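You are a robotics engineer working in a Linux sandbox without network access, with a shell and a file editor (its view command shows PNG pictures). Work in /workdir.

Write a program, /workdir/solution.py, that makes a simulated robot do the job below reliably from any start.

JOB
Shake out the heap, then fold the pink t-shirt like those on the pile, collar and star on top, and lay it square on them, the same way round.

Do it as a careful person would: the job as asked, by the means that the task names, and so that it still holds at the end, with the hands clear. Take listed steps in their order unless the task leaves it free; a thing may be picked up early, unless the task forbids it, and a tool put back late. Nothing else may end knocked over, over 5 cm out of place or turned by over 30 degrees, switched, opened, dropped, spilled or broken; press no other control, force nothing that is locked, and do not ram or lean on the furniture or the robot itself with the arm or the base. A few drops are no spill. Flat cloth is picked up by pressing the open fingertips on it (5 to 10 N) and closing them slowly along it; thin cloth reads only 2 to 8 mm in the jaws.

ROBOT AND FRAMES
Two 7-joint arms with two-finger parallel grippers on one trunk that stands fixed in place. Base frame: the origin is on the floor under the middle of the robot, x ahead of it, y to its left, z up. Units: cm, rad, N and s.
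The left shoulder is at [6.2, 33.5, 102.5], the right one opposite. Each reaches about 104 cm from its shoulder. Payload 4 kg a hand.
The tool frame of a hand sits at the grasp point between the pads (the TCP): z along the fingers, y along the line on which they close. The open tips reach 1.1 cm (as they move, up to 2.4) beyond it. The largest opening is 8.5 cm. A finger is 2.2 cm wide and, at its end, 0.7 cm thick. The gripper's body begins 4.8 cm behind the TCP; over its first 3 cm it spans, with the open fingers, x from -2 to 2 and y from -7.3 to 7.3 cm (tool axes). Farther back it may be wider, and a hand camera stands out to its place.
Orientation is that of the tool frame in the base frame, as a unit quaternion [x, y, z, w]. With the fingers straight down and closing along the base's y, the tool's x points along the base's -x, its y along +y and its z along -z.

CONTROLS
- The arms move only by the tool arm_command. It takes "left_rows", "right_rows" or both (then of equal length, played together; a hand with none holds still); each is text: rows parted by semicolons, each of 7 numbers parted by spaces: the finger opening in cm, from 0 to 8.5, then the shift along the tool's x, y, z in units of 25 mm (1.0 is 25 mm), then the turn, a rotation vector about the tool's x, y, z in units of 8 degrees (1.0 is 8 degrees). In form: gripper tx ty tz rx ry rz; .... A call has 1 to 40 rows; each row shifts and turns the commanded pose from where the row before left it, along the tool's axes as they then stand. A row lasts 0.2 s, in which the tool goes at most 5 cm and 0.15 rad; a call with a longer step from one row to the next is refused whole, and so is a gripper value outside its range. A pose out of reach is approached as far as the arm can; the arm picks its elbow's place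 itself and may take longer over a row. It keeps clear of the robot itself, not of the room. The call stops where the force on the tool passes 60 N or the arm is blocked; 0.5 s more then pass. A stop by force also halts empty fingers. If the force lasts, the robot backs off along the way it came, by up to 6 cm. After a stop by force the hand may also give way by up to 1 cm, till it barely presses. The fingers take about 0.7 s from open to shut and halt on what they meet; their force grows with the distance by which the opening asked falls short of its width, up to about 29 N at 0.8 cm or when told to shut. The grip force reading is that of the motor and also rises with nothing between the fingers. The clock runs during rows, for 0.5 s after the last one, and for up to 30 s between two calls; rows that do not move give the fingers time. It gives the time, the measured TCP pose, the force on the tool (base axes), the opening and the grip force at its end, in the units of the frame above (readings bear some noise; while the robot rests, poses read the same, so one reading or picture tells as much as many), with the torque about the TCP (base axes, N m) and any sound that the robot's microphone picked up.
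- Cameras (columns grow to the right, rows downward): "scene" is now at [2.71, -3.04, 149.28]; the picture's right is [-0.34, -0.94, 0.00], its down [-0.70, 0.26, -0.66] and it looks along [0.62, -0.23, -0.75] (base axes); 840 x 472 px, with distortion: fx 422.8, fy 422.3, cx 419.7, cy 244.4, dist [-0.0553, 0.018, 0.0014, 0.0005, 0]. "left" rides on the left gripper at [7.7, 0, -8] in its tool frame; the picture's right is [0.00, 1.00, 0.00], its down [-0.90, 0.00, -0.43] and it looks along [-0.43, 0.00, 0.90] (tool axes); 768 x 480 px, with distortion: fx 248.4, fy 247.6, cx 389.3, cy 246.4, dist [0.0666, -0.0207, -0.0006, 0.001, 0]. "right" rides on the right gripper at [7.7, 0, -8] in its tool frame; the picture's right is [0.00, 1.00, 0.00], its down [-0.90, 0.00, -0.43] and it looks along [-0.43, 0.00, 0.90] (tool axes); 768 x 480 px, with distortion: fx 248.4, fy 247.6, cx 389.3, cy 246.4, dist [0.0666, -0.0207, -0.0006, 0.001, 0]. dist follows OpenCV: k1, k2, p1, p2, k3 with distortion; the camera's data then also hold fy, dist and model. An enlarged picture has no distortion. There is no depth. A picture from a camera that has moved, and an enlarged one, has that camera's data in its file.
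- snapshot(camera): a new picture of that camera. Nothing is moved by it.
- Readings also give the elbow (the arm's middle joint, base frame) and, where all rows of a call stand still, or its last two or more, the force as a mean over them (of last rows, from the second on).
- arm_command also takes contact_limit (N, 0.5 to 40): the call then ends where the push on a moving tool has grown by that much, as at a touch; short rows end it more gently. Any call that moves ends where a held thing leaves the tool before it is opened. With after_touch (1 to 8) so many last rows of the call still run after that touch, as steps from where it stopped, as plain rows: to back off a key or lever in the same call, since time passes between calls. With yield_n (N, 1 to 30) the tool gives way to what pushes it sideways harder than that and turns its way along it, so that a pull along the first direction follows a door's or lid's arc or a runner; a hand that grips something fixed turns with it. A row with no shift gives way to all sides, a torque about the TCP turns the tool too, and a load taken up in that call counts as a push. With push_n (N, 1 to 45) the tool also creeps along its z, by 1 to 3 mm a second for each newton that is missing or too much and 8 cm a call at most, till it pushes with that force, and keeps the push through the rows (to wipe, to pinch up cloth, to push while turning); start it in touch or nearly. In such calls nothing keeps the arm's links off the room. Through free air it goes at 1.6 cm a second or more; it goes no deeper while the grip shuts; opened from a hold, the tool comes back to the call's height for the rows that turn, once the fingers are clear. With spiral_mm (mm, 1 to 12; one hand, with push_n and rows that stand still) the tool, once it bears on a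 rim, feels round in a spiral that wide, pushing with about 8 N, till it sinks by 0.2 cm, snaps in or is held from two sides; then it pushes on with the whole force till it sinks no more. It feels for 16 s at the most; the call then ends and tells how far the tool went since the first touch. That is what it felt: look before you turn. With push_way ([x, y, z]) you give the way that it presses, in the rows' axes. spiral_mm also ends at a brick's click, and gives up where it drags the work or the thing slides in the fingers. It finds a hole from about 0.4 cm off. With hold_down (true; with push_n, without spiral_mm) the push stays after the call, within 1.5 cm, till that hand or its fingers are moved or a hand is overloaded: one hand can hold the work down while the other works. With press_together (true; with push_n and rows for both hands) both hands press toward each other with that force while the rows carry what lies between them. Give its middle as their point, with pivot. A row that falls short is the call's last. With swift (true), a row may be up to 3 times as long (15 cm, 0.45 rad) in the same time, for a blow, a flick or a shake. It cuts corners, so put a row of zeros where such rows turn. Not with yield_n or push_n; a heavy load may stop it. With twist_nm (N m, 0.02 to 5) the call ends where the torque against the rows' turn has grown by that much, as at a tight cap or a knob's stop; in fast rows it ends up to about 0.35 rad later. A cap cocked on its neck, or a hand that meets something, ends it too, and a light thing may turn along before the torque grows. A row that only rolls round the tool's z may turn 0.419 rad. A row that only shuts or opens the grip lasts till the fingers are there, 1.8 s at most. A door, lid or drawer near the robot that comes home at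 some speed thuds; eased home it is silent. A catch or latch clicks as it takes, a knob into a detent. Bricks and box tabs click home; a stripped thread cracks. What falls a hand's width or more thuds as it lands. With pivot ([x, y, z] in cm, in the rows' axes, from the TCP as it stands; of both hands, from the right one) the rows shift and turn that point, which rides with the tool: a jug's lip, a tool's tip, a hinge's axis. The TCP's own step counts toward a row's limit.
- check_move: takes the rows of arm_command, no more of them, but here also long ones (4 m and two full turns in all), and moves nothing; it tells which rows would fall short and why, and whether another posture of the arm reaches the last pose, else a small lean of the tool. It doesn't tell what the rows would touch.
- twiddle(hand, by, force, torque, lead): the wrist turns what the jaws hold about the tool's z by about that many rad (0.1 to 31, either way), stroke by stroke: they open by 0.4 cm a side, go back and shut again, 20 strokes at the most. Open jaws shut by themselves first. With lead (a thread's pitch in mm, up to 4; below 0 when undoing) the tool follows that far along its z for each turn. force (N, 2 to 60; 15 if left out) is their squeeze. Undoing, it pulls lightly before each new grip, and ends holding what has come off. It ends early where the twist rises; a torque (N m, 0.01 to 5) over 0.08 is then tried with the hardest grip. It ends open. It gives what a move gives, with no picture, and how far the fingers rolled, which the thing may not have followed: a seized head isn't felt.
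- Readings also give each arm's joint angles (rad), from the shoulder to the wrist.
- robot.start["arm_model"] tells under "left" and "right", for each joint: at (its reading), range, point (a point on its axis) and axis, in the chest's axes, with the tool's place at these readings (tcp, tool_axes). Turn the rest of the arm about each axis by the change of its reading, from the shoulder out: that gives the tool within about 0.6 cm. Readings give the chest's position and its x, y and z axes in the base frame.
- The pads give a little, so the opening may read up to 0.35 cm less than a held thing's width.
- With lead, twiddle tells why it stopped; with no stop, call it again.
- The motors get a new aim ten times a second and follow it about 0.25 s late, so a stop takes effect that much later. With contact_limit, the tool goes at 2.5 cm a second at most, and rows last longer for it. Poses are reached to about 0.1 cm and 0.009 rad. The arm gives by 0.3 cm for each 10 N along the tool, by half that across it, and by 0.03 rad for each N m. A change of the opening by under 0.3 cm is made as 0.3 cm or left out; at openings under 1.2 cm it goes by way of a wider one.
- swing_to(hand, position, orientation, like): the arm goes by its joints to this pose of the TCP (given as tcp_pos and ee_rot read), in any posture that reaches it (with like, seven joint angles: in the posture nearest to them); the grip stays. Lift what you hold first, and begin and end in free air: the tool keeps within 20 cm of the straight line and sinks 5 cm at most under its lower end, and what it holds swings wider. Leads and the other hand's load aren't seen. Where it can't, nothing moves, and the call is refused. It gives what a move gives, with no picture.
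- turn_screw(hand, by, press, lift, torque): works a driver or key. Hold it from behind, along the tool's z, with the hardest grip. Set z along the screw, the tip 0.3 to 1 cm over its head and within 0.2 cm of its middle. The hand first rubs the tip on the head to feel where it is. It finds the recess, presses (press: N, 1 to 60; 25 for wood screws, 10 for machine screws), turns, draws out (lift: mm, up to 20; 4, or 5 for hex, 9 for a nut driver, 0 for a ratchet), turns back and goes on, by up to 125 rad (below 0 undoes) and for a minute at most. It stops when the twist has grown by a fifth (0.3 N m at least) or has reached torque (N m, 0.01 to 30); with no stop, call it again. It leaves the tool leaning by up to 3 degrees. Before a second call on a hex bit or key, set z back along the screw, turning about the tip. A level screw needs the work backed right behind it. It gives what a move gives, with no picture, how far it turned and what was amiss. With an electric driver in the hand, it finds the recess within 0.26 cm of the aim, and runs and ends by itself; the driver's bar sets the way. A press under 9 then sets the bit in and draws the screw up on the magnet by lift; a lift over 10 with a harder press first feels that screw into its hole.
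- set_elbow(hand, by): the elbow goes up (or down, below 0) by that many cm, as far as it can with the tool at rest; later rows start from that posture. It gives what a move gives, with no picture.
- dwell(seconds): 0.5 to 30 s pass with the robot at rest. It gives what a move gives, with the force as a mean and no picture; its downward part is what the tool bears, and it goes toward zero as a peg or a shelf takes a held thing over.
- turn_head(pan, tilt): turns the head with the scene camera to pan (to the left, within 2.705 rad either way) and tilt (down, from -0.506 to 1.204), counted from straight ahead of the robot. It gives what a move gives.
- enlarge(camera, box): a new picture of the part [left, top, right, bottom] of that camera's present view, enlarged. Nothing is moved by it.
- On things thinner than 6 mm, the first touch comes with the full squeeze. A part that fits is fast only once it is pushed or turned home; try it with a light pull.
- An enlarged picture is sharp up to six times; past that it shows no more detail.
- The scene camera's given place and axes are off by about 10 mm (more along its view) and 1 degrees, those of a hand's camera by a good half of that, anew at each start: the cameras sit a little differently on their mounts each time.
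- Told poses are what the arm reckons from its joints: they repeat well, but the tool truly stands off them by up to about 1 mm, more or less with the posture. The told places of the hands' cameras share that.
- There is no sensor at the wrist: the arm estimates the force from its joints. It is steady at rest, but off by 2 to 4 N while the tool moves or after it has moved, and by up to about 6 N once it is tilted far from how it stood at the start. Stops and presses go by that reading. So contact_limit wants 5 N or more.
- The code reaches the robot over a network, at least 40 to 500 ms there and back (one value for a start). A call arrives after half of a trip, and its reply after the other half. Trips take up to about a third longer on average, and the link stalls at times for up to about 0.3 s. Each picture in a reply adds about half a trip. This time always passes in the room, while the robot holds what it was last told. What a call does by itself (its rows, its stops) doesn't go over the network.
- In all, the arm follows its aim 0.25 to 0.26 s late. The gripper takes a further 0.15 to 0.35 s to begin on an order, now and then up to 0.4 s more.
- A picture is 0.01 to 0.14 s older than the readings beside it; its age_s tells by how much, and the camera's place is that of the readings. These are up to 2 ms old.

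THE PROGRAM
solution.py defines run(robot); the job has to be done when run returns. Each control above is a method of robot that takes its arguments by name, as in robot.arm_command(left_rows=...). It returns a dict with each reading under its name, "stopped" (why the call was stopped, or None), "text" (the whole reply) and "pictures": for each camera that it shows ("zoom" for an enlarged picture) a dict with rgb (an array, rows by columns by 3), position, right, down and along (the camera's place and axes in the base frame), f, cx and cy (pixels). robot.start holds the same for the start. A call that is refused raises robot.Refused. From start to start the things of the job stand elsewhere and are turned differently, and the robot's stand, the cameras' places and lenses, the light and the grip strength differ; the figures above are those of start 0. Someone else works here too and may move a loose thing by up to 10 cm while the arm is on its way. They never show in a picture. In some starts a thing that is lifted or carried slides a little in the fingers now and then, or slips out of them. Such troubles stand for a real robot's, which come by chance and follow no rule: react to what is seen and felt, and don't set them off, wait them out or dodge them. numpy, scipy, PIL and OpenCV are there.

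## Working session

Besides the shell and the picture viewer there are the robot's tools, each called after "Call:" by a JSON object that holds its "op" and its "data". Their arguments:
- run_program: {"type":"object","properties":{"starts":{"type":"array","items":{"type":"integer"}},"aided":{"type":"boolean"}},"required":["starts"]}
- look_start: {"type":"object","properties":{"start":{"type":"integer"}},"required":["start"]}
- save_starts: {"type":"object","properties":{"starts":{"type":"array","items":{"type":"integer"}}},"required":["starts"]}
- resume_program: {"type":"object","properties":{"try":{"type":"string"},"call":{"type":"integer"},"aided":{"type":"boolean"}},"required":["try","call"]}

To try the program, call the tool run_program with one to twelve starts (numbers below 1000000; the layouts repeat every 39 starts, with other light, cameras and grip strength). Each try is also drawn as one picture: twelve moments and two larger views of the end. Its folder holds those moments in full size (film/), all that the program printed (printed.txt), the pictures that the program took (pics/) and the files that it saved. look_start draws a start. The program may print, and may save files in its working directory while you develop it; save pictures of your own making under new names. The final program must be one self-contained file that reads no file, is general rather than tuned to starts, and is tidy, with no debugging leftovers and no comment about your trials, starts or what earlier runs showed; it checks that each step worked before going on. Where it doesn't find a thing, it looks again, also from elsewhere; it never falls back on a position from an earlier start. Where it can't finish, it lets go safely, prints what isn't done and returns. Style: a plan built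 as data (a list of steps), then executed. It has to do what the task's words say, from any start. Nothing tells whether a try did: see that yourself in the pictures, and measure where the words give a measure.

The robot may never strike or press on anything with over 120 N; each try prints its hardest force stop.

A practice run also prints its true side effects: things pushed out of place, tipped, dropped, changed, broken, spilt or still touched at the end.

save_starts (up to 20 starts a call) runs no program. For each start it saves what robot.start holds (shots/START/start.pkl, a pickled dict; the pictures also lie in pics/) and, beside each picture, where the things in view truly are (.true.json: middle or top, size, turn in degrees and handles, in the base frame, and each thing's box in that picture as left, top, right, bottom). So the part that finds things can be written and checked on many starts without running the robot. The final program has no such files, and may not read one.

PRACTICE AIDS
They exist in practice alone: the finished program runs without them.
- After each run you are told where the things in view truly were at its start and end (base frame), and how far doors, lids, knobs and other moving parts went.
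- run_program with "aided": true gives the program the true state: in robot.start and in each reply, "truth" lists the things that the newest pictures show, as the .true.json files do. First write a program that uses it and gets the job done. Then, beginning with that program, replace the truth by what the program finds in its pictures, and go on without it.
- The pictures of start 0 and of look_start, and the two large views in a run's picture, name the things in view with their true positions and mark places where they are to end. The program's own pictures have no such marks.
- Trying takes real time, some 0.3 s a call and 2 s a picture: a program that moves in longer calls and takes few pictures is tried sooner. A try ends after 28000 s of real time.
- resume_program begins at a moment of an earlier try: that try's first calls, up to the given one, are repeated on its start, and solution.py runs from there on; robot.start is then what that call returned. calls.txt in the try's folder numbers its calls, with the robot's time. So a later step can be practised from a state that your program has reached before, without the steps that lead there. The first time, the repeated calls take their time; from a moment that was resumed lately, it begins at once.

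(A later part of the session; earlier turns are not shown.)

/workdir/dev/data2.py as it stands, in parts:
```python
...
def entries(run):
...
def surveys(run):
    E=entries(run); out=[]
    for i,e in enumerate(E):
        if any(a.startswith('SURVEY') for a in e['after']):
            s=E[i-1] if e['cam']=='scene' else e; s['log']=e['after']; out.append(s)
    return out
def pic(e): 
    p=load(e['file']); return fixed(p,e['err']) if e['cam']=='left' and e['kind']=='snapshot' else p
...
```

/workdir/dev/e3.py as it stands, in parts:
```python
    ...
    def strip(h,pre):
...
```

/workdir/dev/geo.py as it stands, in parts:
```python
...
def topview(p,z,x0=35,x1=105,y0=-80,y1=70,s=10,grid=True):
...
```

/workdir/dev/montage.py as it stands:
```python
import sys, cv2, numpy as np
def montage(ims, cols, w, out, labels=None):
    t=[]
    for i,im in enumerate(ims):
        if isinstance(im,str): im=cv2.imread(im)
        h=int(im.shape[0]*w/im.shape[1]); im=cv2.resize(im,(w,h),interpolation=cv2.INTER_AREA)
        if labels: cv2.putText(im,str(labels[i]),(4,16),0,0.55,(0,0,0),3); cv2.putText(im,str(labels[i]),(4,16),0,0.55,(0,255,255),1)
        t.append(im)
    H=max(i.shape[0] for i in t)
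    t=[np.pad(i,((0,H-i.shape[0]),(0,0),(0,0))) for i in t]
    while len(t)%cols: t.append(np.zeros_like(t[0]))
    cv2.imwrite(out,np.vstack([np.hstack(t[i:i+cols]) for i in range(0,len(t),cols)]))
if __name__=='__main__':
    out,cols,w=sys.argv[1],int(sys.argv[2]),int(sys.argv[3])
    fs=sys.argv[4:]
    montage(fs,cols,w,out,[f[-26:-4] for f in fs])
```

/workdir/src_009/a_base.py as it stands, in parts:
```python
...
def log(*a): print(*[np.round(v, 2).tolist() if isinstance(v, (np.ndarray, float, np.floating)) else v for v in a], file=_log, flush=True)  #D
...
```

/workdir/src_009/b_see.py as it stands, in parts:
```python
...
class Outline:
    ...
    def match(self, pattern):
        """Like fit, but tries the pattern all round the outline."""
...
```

```bash
cd /workdir/dev; cat > seg.py <<'E'
import sys,re
run,a,b=sys.argv[1],int(sys.argv[2]),int(sys.argv[3]); n=0
for ln in open(f'/workdir/runs/{run}/log.txt'):
    m=re.match(r'(?:#|  [PT] )(\d+)',ln)
    if m: n=int(m[1])
    if a<=n<=b and not ln.startswith('  ') or a<=n<=b and ln.startswith('   '): print(re.sub(r' real=\d+| n=\d+','',ln.rstrip().replace(',',''))[:int(sys.argv[4]) if len(sys.argv)>4 else 230])
E
echo 24; python seg.py 009_start24 68 80; echo 30;  python seg.py 009_start30 77 80; echo 25; python seg.py 009_start25 52 55 420; python seg.py 009_start25 129 132; echo 28; python seg.py 009_start28 62 74 420;  echo 33; python seg.py 009_start33 42 49; echo 32; python seg.py 009_start32 82 91
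```

```text
24
SURVEY 1057.62 [47.25 -24.75] [90.75 14.0]
EDGES left [7.3 11.6 11.7 9.2 5.1 3.5 2.9 2.4 1.8 1.2 0.6 0.1] 43.5 [0.6 1.2]
EDGES right [5.7 9.1 8.4 7.3 5.8 3.6 2.5 2.0 1.3 0.6 0.2 -0.3] 43.5 [0.6 1.2]
EDGES left [7.3 11.6 11.7 9.2 5.1 3.5 2.9 2.4 1.8 1.2 0.6 0.1] 43.5 [0.6 1.2]
EDGES right [5.7 9.1 8.4 7.3 5.8 3.6 2.5 2.0 1.3 0.6 0.2 -0.3] 43.5 [0.6 1.2]
STEP fold the right side in 140.0
PINCH {'right': ([58.2 -22.1] [-0.0 0.02 -1.0] 1)}
#70 t=145.3  l:[49.68 35.52 111.68] g8.51 F[1.2 1.3 0.0] q[1.152 0.593] r:[58.08 -22.78 79.8] g0.29 F[0.2 -2.7 5.7] q[0.857 0.059]
   MISSED 0.8 {'left': [49.7 35.1 111.3] 'right': [58.2 -22.1 79.3]} time_s: 145.3
left_tcp_pos: [49.68 35.52 111.68]
left_ee_rot: [0.97 -0.169 0.172 0.024]
left_contact_force: [1.2 1.3 0.0]
left_ft_torque: [-0.38 0.18 0.0]
left_finger_gap: 8.51
left_gripper_force: 0.0
left_joint angles: [0.117 0.063 0.314 1.63 -0.202 1.152 0.593]
left_elbow: [8.92 33.21 144.52]
right_tcp_pos: [58.08 -22.78 79.8]
right_ee_rot: [1.0 0.007 -0.002 -0.004]
right_c
#72 t=148.2  r:[56.77 -8.94 82.58] g0.29 F[-0.4 -1.8 -0.5] q[0.988 -0.22]
EDGE [3.0 9.1 9.2 9.2 9.2 9.3 9.3 9.6 3.0]
FLAP right 1.3 0.7
#74 t=149.6  r:[56.73 -7.8 82.59] g0.29 F[1.8 -1.3 -1.3] q[0.998 -0.241]
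EDGE [8.8 8.6 8.7 8.9 8.7 8.8 8.6 8.9 3.0]
FLAP right 0.11 0.25
#76 t=154.3  l:[57.67 -3.59 116.3] g8.51 F[-0.9 -0.5 -0.5] q[1.339 -0.405] r:[49.53 -45.25 111.72] g8.51 F[-0.6 0.5 -0.8] q[1.244 0.913]
SURVEY 933.75 [47.25 -16.25] [90.75 14.0]
EDGES left [7.1 11.6 11.6 9.1 5.1 3.5 2.9 2.4 1.8 1.2 0.4 0.1] 43.6 [0.6 1.2]
EDGES right [0.6 0.6 0.7 0.8 0.7 0.6 0.9 1.0 1.1 0.6 0.2 -0.3] 43.6 [0.6 1.2]
EDGES left [7.1 11.6 11.6 9.1 5.1 3.5 2.9 2.4 1.8 1.2 0.4 0.1] 43.6 [0.6 1.2]
EDGES right [0.6 0.6 0.7 0.8 0.7 0.6 0.9 1.0 1.1 0.6 0.2 -0.3] 43.6 [0.6 1.2]
STEP fold the left side in 154.3
PINCH {'left': ([57.2 11.6] [0.0 -0.02 -1.0] 1)}
#79 t=159.0  l:[57.38 12.34 79.74] g0.0 F[0.5 3.9 6.9] q[0.867 -0.29] r:[49.46 -45.35 111.77] g8.51 F[0.0 0.5 -1.7] q[1.244 0.915]
   MISSED 0.87 {'left': [57.2 11.6 79.3] 'right': [49.7 -45.1 111.3]} time_s: 159.0
left_tcp_pos: [57.38 12.34 79.74]
left_ee_rot: [1.0 0.011 0.004 0.004]
left_contact_force: [0.5 3.9 6.9]
left_ft_torque: [-0.31 0.19 -0.02]
left_finger_gap: 0.0
left_gripper_force: 29.5
left_joint angles: [0.457 0.829 0.143 1.445 -0.145 0.867 -0.29]
left_elbow: [34.09 19.8 130.8]
right_tcp_pos: [49.46 -45.35 111.77]
right_ee_rot: [0.971 0.17 0.168 -0.025]
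right_
TROUBLE a hand has no cloth in it
30
SURVEY 913.94 [48.5 -12.5] [92.0 17.0]
EDGES left [6.6 10.4 10.5 8.6 6.4 3.9 2.9 1.8 0.5 0.0 -0.7 -1.3] 43.5 [0.8 1.2]
EDGES right [0.1 0.1 0.4 0.4 0.7 1.0 1.0 1.3 1.4 1.1 0.7 -0.0] 43.5 [0.8 1.2]
EDGES left [6.6 10.4 10.5 8.6 6.4 3.9 2.9 1.8 0.5 0.0 -0.7 -1.3] 43.5 [0.8 1.2]
EDGES right [0.1 0.1 0.4 0.4 0.7 1.0 1.0 1.3 1.4 1.1 0.7 -0.0] 43.5 [0.8 1.2]
STEP fold the left side in 160.6
PINCH {'left': ([58.8 14.8] [0.0 -0.02 -1.0] 1)}
#79 t=165.2  l:[59.02 15.78 79.77] g0.0 F[2.3 3.4 5.8] q[0.895 -0.176] r:[49.64 -45.48 111.68] g8.51 F[-0.9 1.1 -2.3] q[1.251 0.942]
   MISSED 1.01 {'left': [58.8 14.9 79.3] 'right': [49.7 -45.1 111.3]} time_s: 165.2
left_tcp_pos: [59.02 15.78 79.77]
left_ee_rot: [1.0 0.006 0.0 0.004]
left_contact_force: [2.3 3.4 5.8]
left_ft_torque: [-0.18 0.46 0.07]
left_finger_gap: 0.0
left_gripper_force: 17.8
left_joint angles: [0.415 0.841 0.194 1.421 -0.194 0.895 -0.176]
left_elbow: [35.0 20.78 130.41]
right_tcp_pos: [49.64 -45.48 111.68]
right_ee_rot: [0.97 0.171 0.169 -0.026]
right_c
TROUBLE a hand has no cloth in it
25
SURVEY 1300.56 [49.0 -28.25] [92.5 15.75]
FLAT? 0.29 neck 1.15 off [-27.62 -20.22] -102.37 long 40.73 top -0.36 sleeves -21.52 22.16 narrowest 0.0
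STEP spread it face down 111.6
HEM 0.29 0 41.44
HEM 0.29 2.5 4.49
PINCH {'left': ([52.2 -22.1] [-0.01 -0.17 -0.98] 85) 'right': ([76.0 -24.9] [0.03 0.17 -0.98] 81)}
#54 t=116.5  l:[52.32 -21.1 89.66] g4.01 F[-1.7 0.0 -1.4] q[1.436 -2.072] r:[75.85 -25.67 89.53] g3.95 F[-0.7 -0.4 -0.6] q[1.527 1.478]
   MISSED 10.2 {'left': [52.2 -21.7 79.5] 'right': [75.9 -25.3 79.5]} time_s: 116.5
left_tcp_pos: [52.32 -21.1 89.66]
left_ee_rot: [0.741 0.666 -0.059 0.056]
left_contact_force: [-1.7 0.0 -1.4]
left_ft_torque: [-0.16 -0.18 0.06]
left_finger_gap: 4.01
left_gripper_force: 0.1
left_joint angles: [0.974 1.077 0.616 0.642 -0.675 1.436 -2.072]
left_elbow: [27.49 2.58 122.1]
left hand out of reach approached as far as the arm can: row 5 (row 5: the arm wo
TROUBLE an arm stopped on its way or the cloth slipped
SURVEY 742.19 [48.25 -15.25] [92.0 3.25]
EDGES left [-0.0 0.3 0.4 0.7 0.7 0.8 0.6 0.9 0.7 0.5 -0.1 -0.6] 43.0 [0.0 0.6]
EDGES right [-0.2 0.0 0.3 0.6 0.5 0.7 0.7 0.6 0.5 0.2 -0.1 -0.7] 43.0 [0.0 0.6]
BUNDLE [21.82 0.09] -0.7 19.0 -0.8 0.95 42.2
STEP fold the hem to the collar 280.9
PINCH {'left': ([88.1 -0.8] [0.52 -0.22 -0.83] -20) 'right': ([87.9 -11.6] [0.41 0.16 -0.9] 18)}
#131 t=286.1  l:[87.25 0.46 79.94] g0.0 F[1.6 0.0 1.1] q[0.658 -0.052] r:[87.02 -13.02 79.88] g0.21 F[-1.1 -0.3 2.4] q[0.911 0.342]
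   MISSED 1.05 {'left': [86.9 -0.3 79.5] 'right': [86.9 -12.0 79.6]} time_s: 286.1
left_tcp_pos: [87.25 0.46 79.94]
left_ee_rot: [0.939 -0.174 0.291 0.055]
left_contact_force: [1.6 0.0 1.1]
left_ft_torque: [-0.12 -0.04 0.08]
left_finger_gap: 0.0
left_gripper_force: 30.7
left_joint angles: [0.368 1.267 -0.056 0.616 0.086 0.658 -0.052]
left_elbow: [43.7 19.1 115.08]
right_tcp_pos: [87.02 -13.02 79.88]
right_ee_rot: [0.962 0.154 0.221 -0.04]
righ
28
SURVEY 1049.19 [49.5 -23.25] [92.0 11.0]
STEP spread it face down 144.0
HEM 1.02 0 4.83
PINCH {'left': ([53.9 -21.1] [-0.01 -0.17 -0.98] 87) 'right': ([89.5 -20.9] [0.39 0.31 -0.87] 38)}
#64 t=149.3  l:[54.05 -20.23 81.41] g4.0 F[-0.1 0.5 0.3] q[1.248 -2.079] r:[88.71 -22.14 80.99] g3.96 F[0.0 -2.3 -0.5] q[1.066 0.986]
   MISSED 1.98 {'left': [54.0 -20.7 79.5] 'right': [88.6 -21.6 79.6]} time_s: 149.3
left_tcp_pos: [54.05 -20.23 81.41]
left_ee_rot: [0.724 0.685 -0.06 0.056]
left_contact_force: [-0.1 0.5 0.3]
left_ft_torque: [0.02 -0.04 -0.13]
left_finger_gap: 4.0
left_gripper_force: 0.1
left_joint angles: [0.927 1.143 0.476 0.737 -0.592 1.248 -2.079]
left_elbow: [29.59 2.59 119.59]
left hand out of reach approached as far as the arm can: row 7 (row 7: the arm wou
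#65 t=150.7
#68 t=156.1  l:[63.03 6.21 127.65] g0.0 F[-0.8 1.1 0.5] q[1.642 -0.274] r:[63.13 -15.34 126.77] g0.0 F[-0.7 -0.6 0.6] q[1.571 0.244]
   MISSED 2.05 {'left': [62.9 6.2 125.6] 'right': [62.9 -15.4 125.6]} time_s: 156.1
left_tcp_pos: [63.03 6.21 127.65]
left_ee_rot: [0.96 -0.127 0.246 0.028]
left_contact_force: [-0.8 1.1 0.5]
left_ft_torque: [-0.13 -0.25 -0.25]
left_finger_gap: 0.0
left_gripper_force: 26.8
left_joint angles: [0.386 0.56 -0.379 0.482 0.396 1.642 -0.274]
left_elbow: [26.69 25.18 138.31]
right_tcp_pos: [63.13 -15.34 126.77]
right_ee_rot: [0.961 0.124 0.247 -0.027]
TROUBLE a hand has no cloth in it
#70 t=160.7  l:[57.62 -3.7 118.43] g8.51 F[-1.5 -0.9 -1.5] q[1.456 -0.539] r:[49.73 -44.99 112.79] g8.49 F[-0.4 -0.7 -0.3] q[1.342 1.061]
   MISSED 2.04 {'left': [57.6 -3.9 116.4] 'right': [49.7 -45.1 111.3]} time_s: 160.7
left_tcp_pos: [57.62 -3.7 118.43]
left_ee_rot: [0.968 -0.129 0.214 0.024]
left_contact_force: [-1.5 -0.9 -1.5]
left_ft_torque: [0.16 -0.44 -0.08]
left_finger_gap: 8.51
left_gripper_force: 0.0
left_joint angles: [0.553 0.546 -0.365 0.798 0.426 1.456 -0.539]
left_elbow: [24.7 22.11 138.59]
right_tcp_pos: [49.73 -44.99 112.79]
right_ee_rot: [0.971 0.167 0.171 -0.02
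SURVEY 1050.0 [49.5 -23.25] [92.0 11.0]
STEP spread it face down 160.7
HEM 1.03 0 4.81
PINCH {'left': ([53.9 -21.1] [-0.01 -0.17 -0.98] 87) 'right': ([89.2 -20.9] [0.39 0.31 -0.87] 38)}
#73 t=165.8  l:[54.06 -20.19 83.31] g4.0 F[-0.1 -0.7 -1.1] q[1.3 -2.065] r:[88.6 -22.1 82.17] g4.0 F[-1.4 -0.9 -1.2] q[1.103 0.99]
   MISSED 3.86 {'left': [54.0 -20.7 79.5] 'right': [88.3 -21.6 79.6]} time_s: 165.8
left_tcp_pos: [54.06 -20.19 83.31]
left_ee_rot: [0.723 0.685 -0.06 0.057]
left_contact_force: [-0.1 -0.7 -1.1]
left_ft_torque: [0.14 -0.12 0.05]
left_finger_gap: 4.0
left_gripper_force: 0.1
left_joint angles: [0.946 1.133 0.559 0.719 -0.66 1.3 -2.065]
left_elbow: [28.9 2.29 120.0]
left hand out of reach approached as far as the arm can: row 7 (row 7: the arm would m
TROUBLE an arm stopped on its way or the cloth slipped
33
SURVEY 1309.19 [48.25 -33.75] [89.0 16.75]
STEP spread it face down 81.8
HEM 0.67 0 4.05
PINCH {'left': ([88.1 1.2] [0.53 -0.21 -0.82] -22) 'right': ([84.5 -27.4] [0.37 -0.53 -0.77] -55)}
#44 t=85.8 stopped in row 7 (right hand): the force on the tool passed its limit  l:[87.28 2.24 85.41] g4.0 F[1.0 0.8 0.3] q[0.698 0.079] r:[83.76 -26.73 85.25] g4.0 F[-2.3 1.8 0.3] q[1.192 -1.154]
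   MISSED 5.93 {'left': [86.8 1.7 79.5] 'right': [83.6 -26.2 79.5]}
TROUBLE an arm stopped on its way or the cloth slipped
#46 t=89.7  l:[57.6 -3.94 116.21] g8.52 F[0.1 0.2 1.6] q[1.346 -0.372] r:[49.66 -45.36 111.42] g8.52 F[-2.2 0.0 -0.5] q[1.216 0.881]
SURVEY 1307.25 [48.25 -33.75] [89.0 16.75]
STEP spread it face down 89.7
HEM 0.67 0 3.99
PINCH {'left': ([87.8 1.4] [0.53 -0.21 -0.82] -21) 'right': ([84.5 -27.4] [0.37 -0.53 -0.77] -55)}
#49 t=105.5  l:[86.42 1.66 79.81] g0.32 F[0.3 -1.4 4.2] q[0.565 0.075] r:[83.6 -26.25 79.56] g0.36 F[-1.0 2.8 0.8] q[1.07 -1.199]
32
SURVEY 1371.19 [48.0 -30.25] [90.75 13.5]
FLAT? 0.48 neck 0.41 off [-2.05 -1.06] -0.16 long 42.52 top 0.4 sleeves -23.71 20.04 narrowest 31.3
EDGES left [7.8 11.6 10.0 8.8 7.2 7.2 7.5 7.5 7.5 7.4 7.0 7.0] 42.3 [0.7 1.2]
EDGES right [9.7 14.7 13.9 12.2 7.2 6.9 6.9 6.9 6.9 6.9 6.9 7.1] 42.3 [0.7 1.2]
STEP turn the hem's corners in 203.9
PINCH {'left': ([88.1 6.7] [0.46 -0.09 -0.88] -8) 'right': ([88.4 -20.2] [0.41 0.02 -0.91] 1)}
#84 t=209.3  l:[87.29 7.81 79.86] g0.0 F[0.1 1.1 1.3] q[0.822 -0.216] r:[87.39 -21.3 79.77] g0.0 F[1.2 -2.0 4.4] q[0.881 -0.209]
   MISSED 1.1 {'left': [87.0 6.9 79.6] 'right': [87.4 -20.2 79.6]} time_s: 209.3
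left_tcp_pos: [87.29 7.81 79.86]
left_ee_rot: [0.967 -0.07 0.244 0.023]
left_contact_force: [0.1 1.1 1.3]
left_ft_torque: [0.13 0.08 -0.16]
left_finger_gap: 0.0
left_gripper_force: 17.1
left_joint angles: [0.335 1.265 0.038 0.564 0.058 0.822 -0.216]
left_elbow: [44.1 20.29 115.09]
right_tcp_pos: [87.39 -21.3 79.77]
right_ee_rot: [0.978 0.006 0.207 -0.001]
right_
TROUBLE a hand has no cloth in it
#88 t=215.5  l:[57.91 -3.67 116.34] g8.53 F[0.2 -1.4 -1.5] q[1.34 -0.442] r:[49.62 -45.34 111.57] g8.53 F[1.0 1.0 -0.9] q[1.206 0.787]
SURVEY 1364.12 [48.0 -30.25] [90.5 13.5]
EDGES left [7.8 11.6 10.0 9.0 7.2 7.2 7.5 7.5 7.5 7.2 7.0 6.5] 42.3 [0.7 1.2]
EDGES right [9.5 14.5 13.7 12.2 7.2 6.9 6.9 6.9 6.9 6.9 6.9 6.4] 42.3 [0.7 1.2]
FLAT? 0.4 neck 0.42 off [-1.8 -0.88] 0.21 long 42.74 top 0.34 sleeves -23.68 20.08 narrowest 29.9
STEP turn the hem's corners in 215.5
PINCH {'left': ([88.1 5.9] [0.49 -0.09 -0.87] -8) 'right': ([88.4 -19.4] [0.41 0.02 -0.91] 1)}
#91 t=221.0  l:[87.21 6.92 79.85] g0.19 F[0.3 -0.3 1.2] q[0.747 -0.236] r:[87.53 -20.44 79.72] g0.19 F[1.4 -0.6 3.3] q[0.89 -0.215]
   MISSED 1.01 {'left': [86.9 6.2 79.6] 'right': [87.4 -19.4 79.6]} time_s: 221.0
left_tcp_pos: [87.21 6.92 79.85]
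left_ee_rot: [0.962 -0.073 0.261 0.022]
left_contact_force: [0.3 -0.3 1.2]
left_ft_torque: [0.1 -0.08 -0.14]
left_finger_gap: 0.19
left_gripper_force: 20.6
left_joint angles: [0.356 1.244 0.056 0.63 0.065 0.747 -0.236]
left_elbow: [43.5 19.61 115.87]
right_tcp_pos: [87.53 -20.44 79.72]
right_ee_rot: [0.978 0.004 0.208 -0.004]
rig
```

```bash
cd /workdir/dev; grep -h -A8 "MISSED 3.86" ../runs/009_start28/log.txt | tail -2;  python - <<'E'
from data2 import *
ims=[];lab=[]
for k in (22,24,25,26,27,28,29,30,31,32,33,34):
    E=entries(f'../runs/009_start{k}'); kind=''
    for e in E:
        for a in e['after']:
            if a.startswith('HANG') and kind=='TOP':
                im=cv2.imread(e['file']); ims.append(im[60:400,230:530]); lab.append(f"{k}:{e['call']} {a[5:]}")
            if a.split()[0] in('HEM','TOP','PAIR','SINGLE'): kind=a.split()[0]
montage(ims,7,270,'/workdir/view/a.png',lab)
E
python - <<'E'
import re,glob,numpy as np,json
rows=[]
for k in (22,24,25,26,27,28,29,30,31,32,33,34):
    step='';P=None
    for ln in open(f'/workdir/runs/009_start{k}/log.txt'):
        if ln.startswith('STEP'): step=ln[5:22]
        if ln.startswith('PINCH'): P=eval(ln[6:]); continue
        if P and ln.startswith('#'):
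            for h in P:
                m=re.search(h[0]+r':(\[.*?\]) g(\S+) F(\[.*?\])',ln)
                if m and float(m[2])<2: rows.append((step[:14],h,k,P[h][0],P[h][1][2],json.loads(m[1])[2],float(m[2]),json.loads(m[3])[2]))
            P=None
import collections
G=collections.defaultdict(list)
for r in rows: G[(r[0],r[1],'far' if r[3][0]>75 else 'near')].append(r)
for g,v in sorted(G.items()):
    print(g,len(v),'Fz',np.percentile([r[7] for r in v],[0,25,50,75,100]).round(1),'gap',np.sort([r[6] for r in v])[:12] if len(v)<13 else np.percentile([r[6] for r in v],[0,10,50,100]).round(2))
E
```

```text
left_joint angles: [0.946, 1.133, 0.559, 0.719, -0.66, 1.3, -2.065]
left_elbow: [28.9, 2.29, 120.0]
('fold the hem t', 'left', 'far') 7 Fz [0.8 1.2 2.3 2.8 5.1] gap [0.   0.   0.   0.16 0.17 0.26 0.43]
('fold the hem t', 'right', 'far') 7 Fz [1.6 2.6 3.  4.  4.5] gap [0.15 0.15 0.19 0.21 0.21 0.27 0.43]
('fold the left ', 'left', 'near') 11 Fz [2.8 5.  5.8 6.6 8.2] gap [0.   0.   0.   0.   0.   0.   0.19 0.21 0.24 0.32 0.43]
('fold the right', 'right', 'near') 7 Fz [4.  4.5 5.1 5.8 8.4] gap [0.16 0.17 0.19 0.21 0.29 0.36 0.48]
('lay it on the ', 'left', 'near') 4 Fz [4.5 5.  5.8 6.8 7.8] gap [0.7  0.8  0.84 0.92]
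('lay it on the ', 'right', 'near') 4 Fz [6.9 8.1 8.5 8.8 9.7] gap [0.7  0.73 0.76 0.81]
('shake out the ', 'right', 'near') 24 Fz [-1.1  1.1  2.6  4.2  8.5] gap [0.32 0.35 0.48 0.71]
('spread it face', 'left', 'far') 49 Fz [1.4 2.9 4.  4.5 7. ] gap [0.25 0.32 0.43 0.68]
('spread it face', 'left', 'near') 36 Fz [1.9 3.9 5.2 6.1 8.8] gap [0.21 0.29 0.4  0.59]
('spread it face', 'right', 'far') 33 Fz [0.5 2.4 3.1 4.1 6.4] gap [0.24 0.35 0.41 0.72]
('spread it face', 'right', 'near') 52 Fz [ 0.1  3.5  5.3  6.4 10.1] gap [0.25 0.32 0.41 0.71]
("turn the hem's", 'left', 'far') 8 Fz [1.  1.3 2.2 3.5 4.3] gap [0.   0.19 0.19 0.19 0.21 0.21 0.21 0.36]
("turn the hem's", 'right', 'far') 8 Fz [1.3 2.3 3.2 3.9 4.7] gap [0.   0.19 0.19 0.21 0.21 0.21 0.21 0.27]
```

View /workdir/view/a.png

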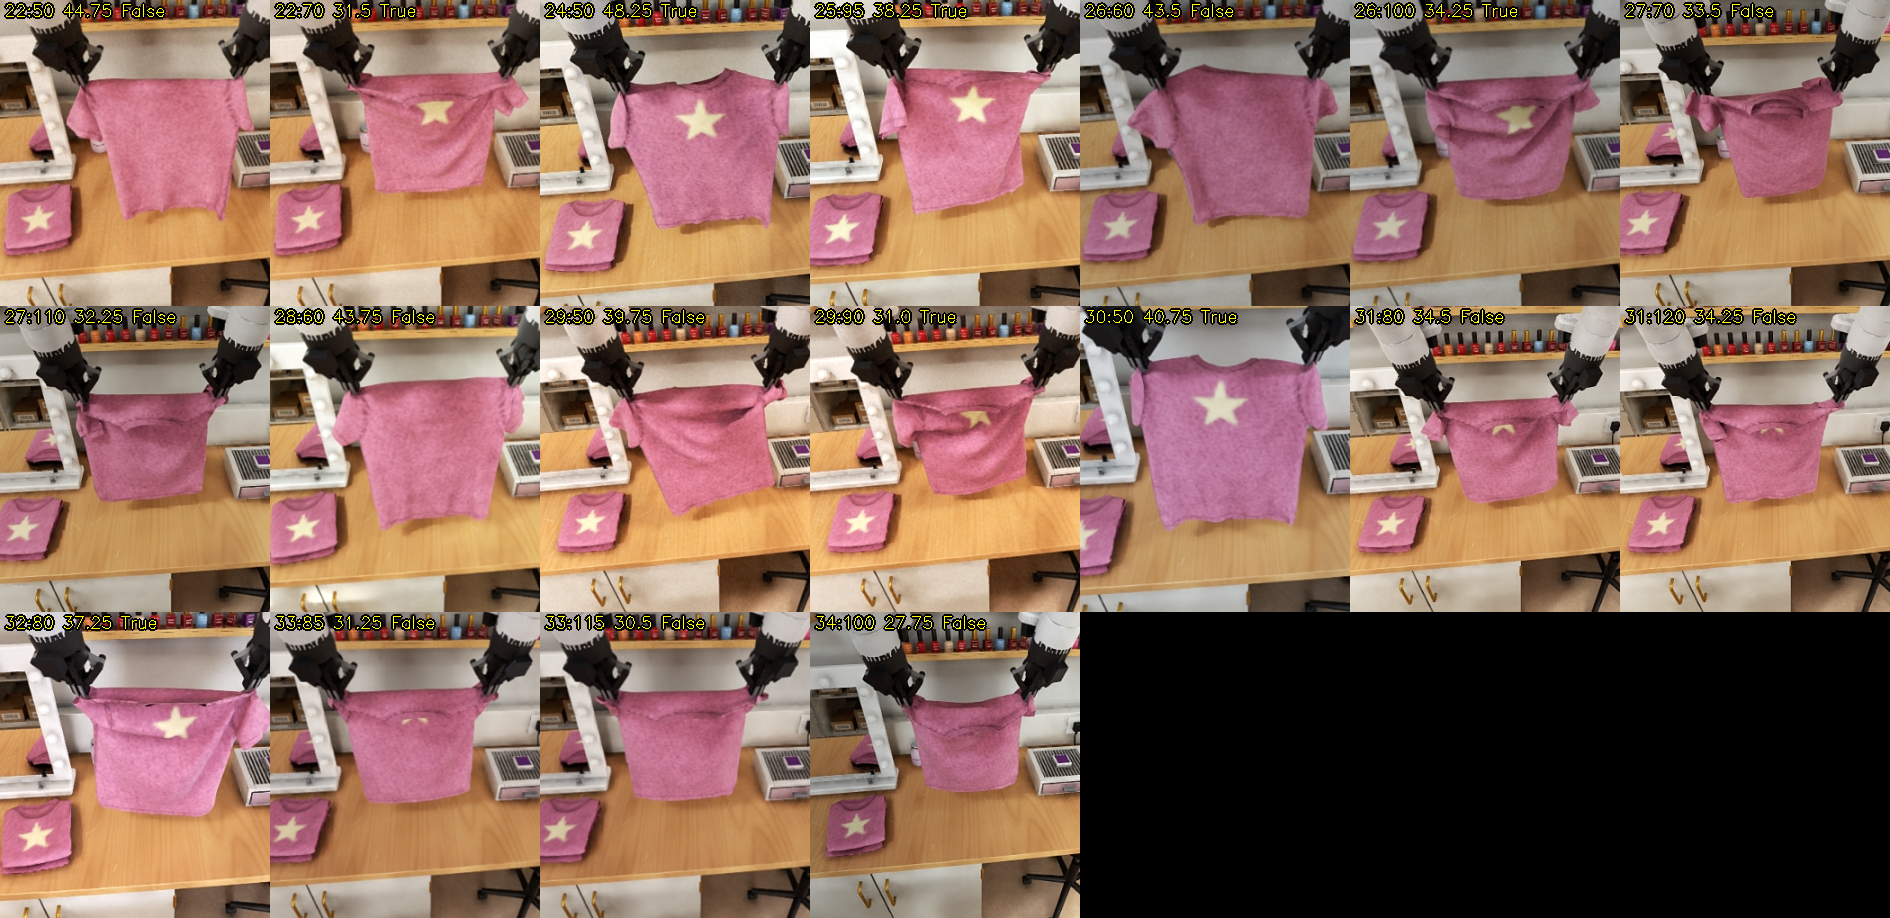

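```bash
cd /workdir/dev; python - <<'E'
from data2 import *
ims=[];lab=[]
for k in (22,26,29,32):
    run=f'../runs/009_start{k}'; E=entries(run); L=[e for e in E if e['cam']=='left' and e['step'].startswith('lay it')]
    Z=[e for e in E if e['kind']=='enlarge' and e['step'].startswith('lay it')]
    print(k,[l.strip() for l in open(run+'/log.txt') if l.startswith(('pile','BUNDLE'))][-4:], [l.strip()[:400] for l in open(run+'/log.txt') if l.startswith('  T')][-1])
    S=surveys(run)[-1]; y=np.mean(S['C'][:,1])
    ims.append(topview(pic(S),79.5,44,84,y-20,y+20,s=10,grid=False)); lab.append(f'{k} bundle')
    c=pic(L[1])['position'][1]
    ims.append(topview(pic(L[1]),79.7,47,87,c-20,c+20,s=10,grid=True)); lab.append('before')
    ims.append(topview(pic(L[-1]),82.8,47,87,c-20,c+20,s=10,grid=True)); lab.append('after')
    im=cv2.imread(Z[-1]['file']); h,w=im.shape[:2]; ims.append(im[int(h*.2):int(h*.2)+int(w*.45),int(w*.05):int(w*.5)]); lab.append('zoom')
montage(ims,4,400,'/workdir/view/a.png',lab)
E
```

```text
22 ['BUNDLE [21.77, 0.3] -0.48 18.6 -1.3 0.96 42.0', 'BUNDLE [12.34, 0.07] -0.94 -0.3 -0.4 0.96 23.2', 'pile [66.99, 29.36] 8.55 21.3 18.2 81.13 star [-2.68, 0.11] 38.5', 'pile [67.39, 29.65] 7.77 23.6 19.7 84.31 star [-0.35, -0.64] 39.44'] T 119 scene [[68.5, 38.2, 82.0], [71.4, 22.7, 82.1], [71.1, 32.1, 83.8], [73.1, 32.0, 82.2]] [80.0, 30.7, 80.1] 0.33 85.1 {'corners': [[57.4, 18.9, 83.0], [80.3, 22.7, 80.8], [77.8, 39.5, 81.1], [55.2, 36.4, 83.3]]}
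26 ['BUNDLE [21.83, 0.03] -0.42 18.7 -1.1 0.96 42.1', 'BUNDLE [12.42, -0.53] -1.08 0.2 -0.3 0.96 23.6', 'pile [67.17, 27.44] -1.26 21.4 18.0 81.68 star [-2.57, 0.21] 38.56', 'pile [67.32, 28.15] 2.59 23.2 18.7 84.74 star [-0.15, -0.18] 39.25'] T 149 scene [[70.7, 33.8, 81.7], [71.3, 21.6, 81.7], [68.9, 25.4, 82.1], [67.3, 25.1, 82.3]] [79.6, 29.2, 80.6] 0.31 84.8 {'corners': [[56.8, 18.2, 83.2], [79.1, 21.2, 81.1], [78.2, 36.6, 80.4], [55.2, 37.3, 82.8]]}
29 ['pile [66.03, 31.73] -0.77 21.8 18.4 80.39 star [-2.42, 0.04] 39.56', 'BUNDLE [21.62, -0.1] -0.67 18.1 -1.3 0.97 41.5', 'BUNDLE [12.5, 0.16] -0.88 -0.1 -0.8 0.97 23.5', 'pile [66.12, 31.8] -0.44 21.6 18.3 80.35 star [-2.68, 0.1] 39.75'] T 137 scene [[72.2, 38.2, 82.4], [69.1, 20.8, 83.0], [73.7, 29.1, 82.7], [69.0, 28.5, 81.7]] [79.0, 30.3, 79.9] 0.32 84.8 {'corners': [[55.2, 23.3, 84.0], [78.5, 22.6, 81.2], [78.4, 38.3, 80.9], [55.8, 41.1, 82.6]]}
32 ['pile [67.11, 29.25] 9.24 21.8 18.4 80.3 star [-2.41, 0.0] 37.75', 'BUNDLE [21.71, -0.37] -1.61 18.1 -1.1 0.98 41.7', 'BUNDLE [12.59, 0.16] -3.79 -0.2 1.1 0.94 23.3', 'pile [67.24, 29.29] 9.9 21.7 18.6 80.23 star [-2.76, 0.21] 38.56'] T 136 scene [[70.6, 37.6, 82.6], [74.5, 18.4, 80.2], [73.0, 32.9, 82.3], [71.5, 27.8, 81.8]] [77.1, 29.7, 81.3] 0.32 84.7 {'corners': [[59.4, 17.5, 83.5], [81.1, 22.2, 81.1], [76.7, 38.8, 81.5], [55.3, 36.3, 82.1]]}
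```

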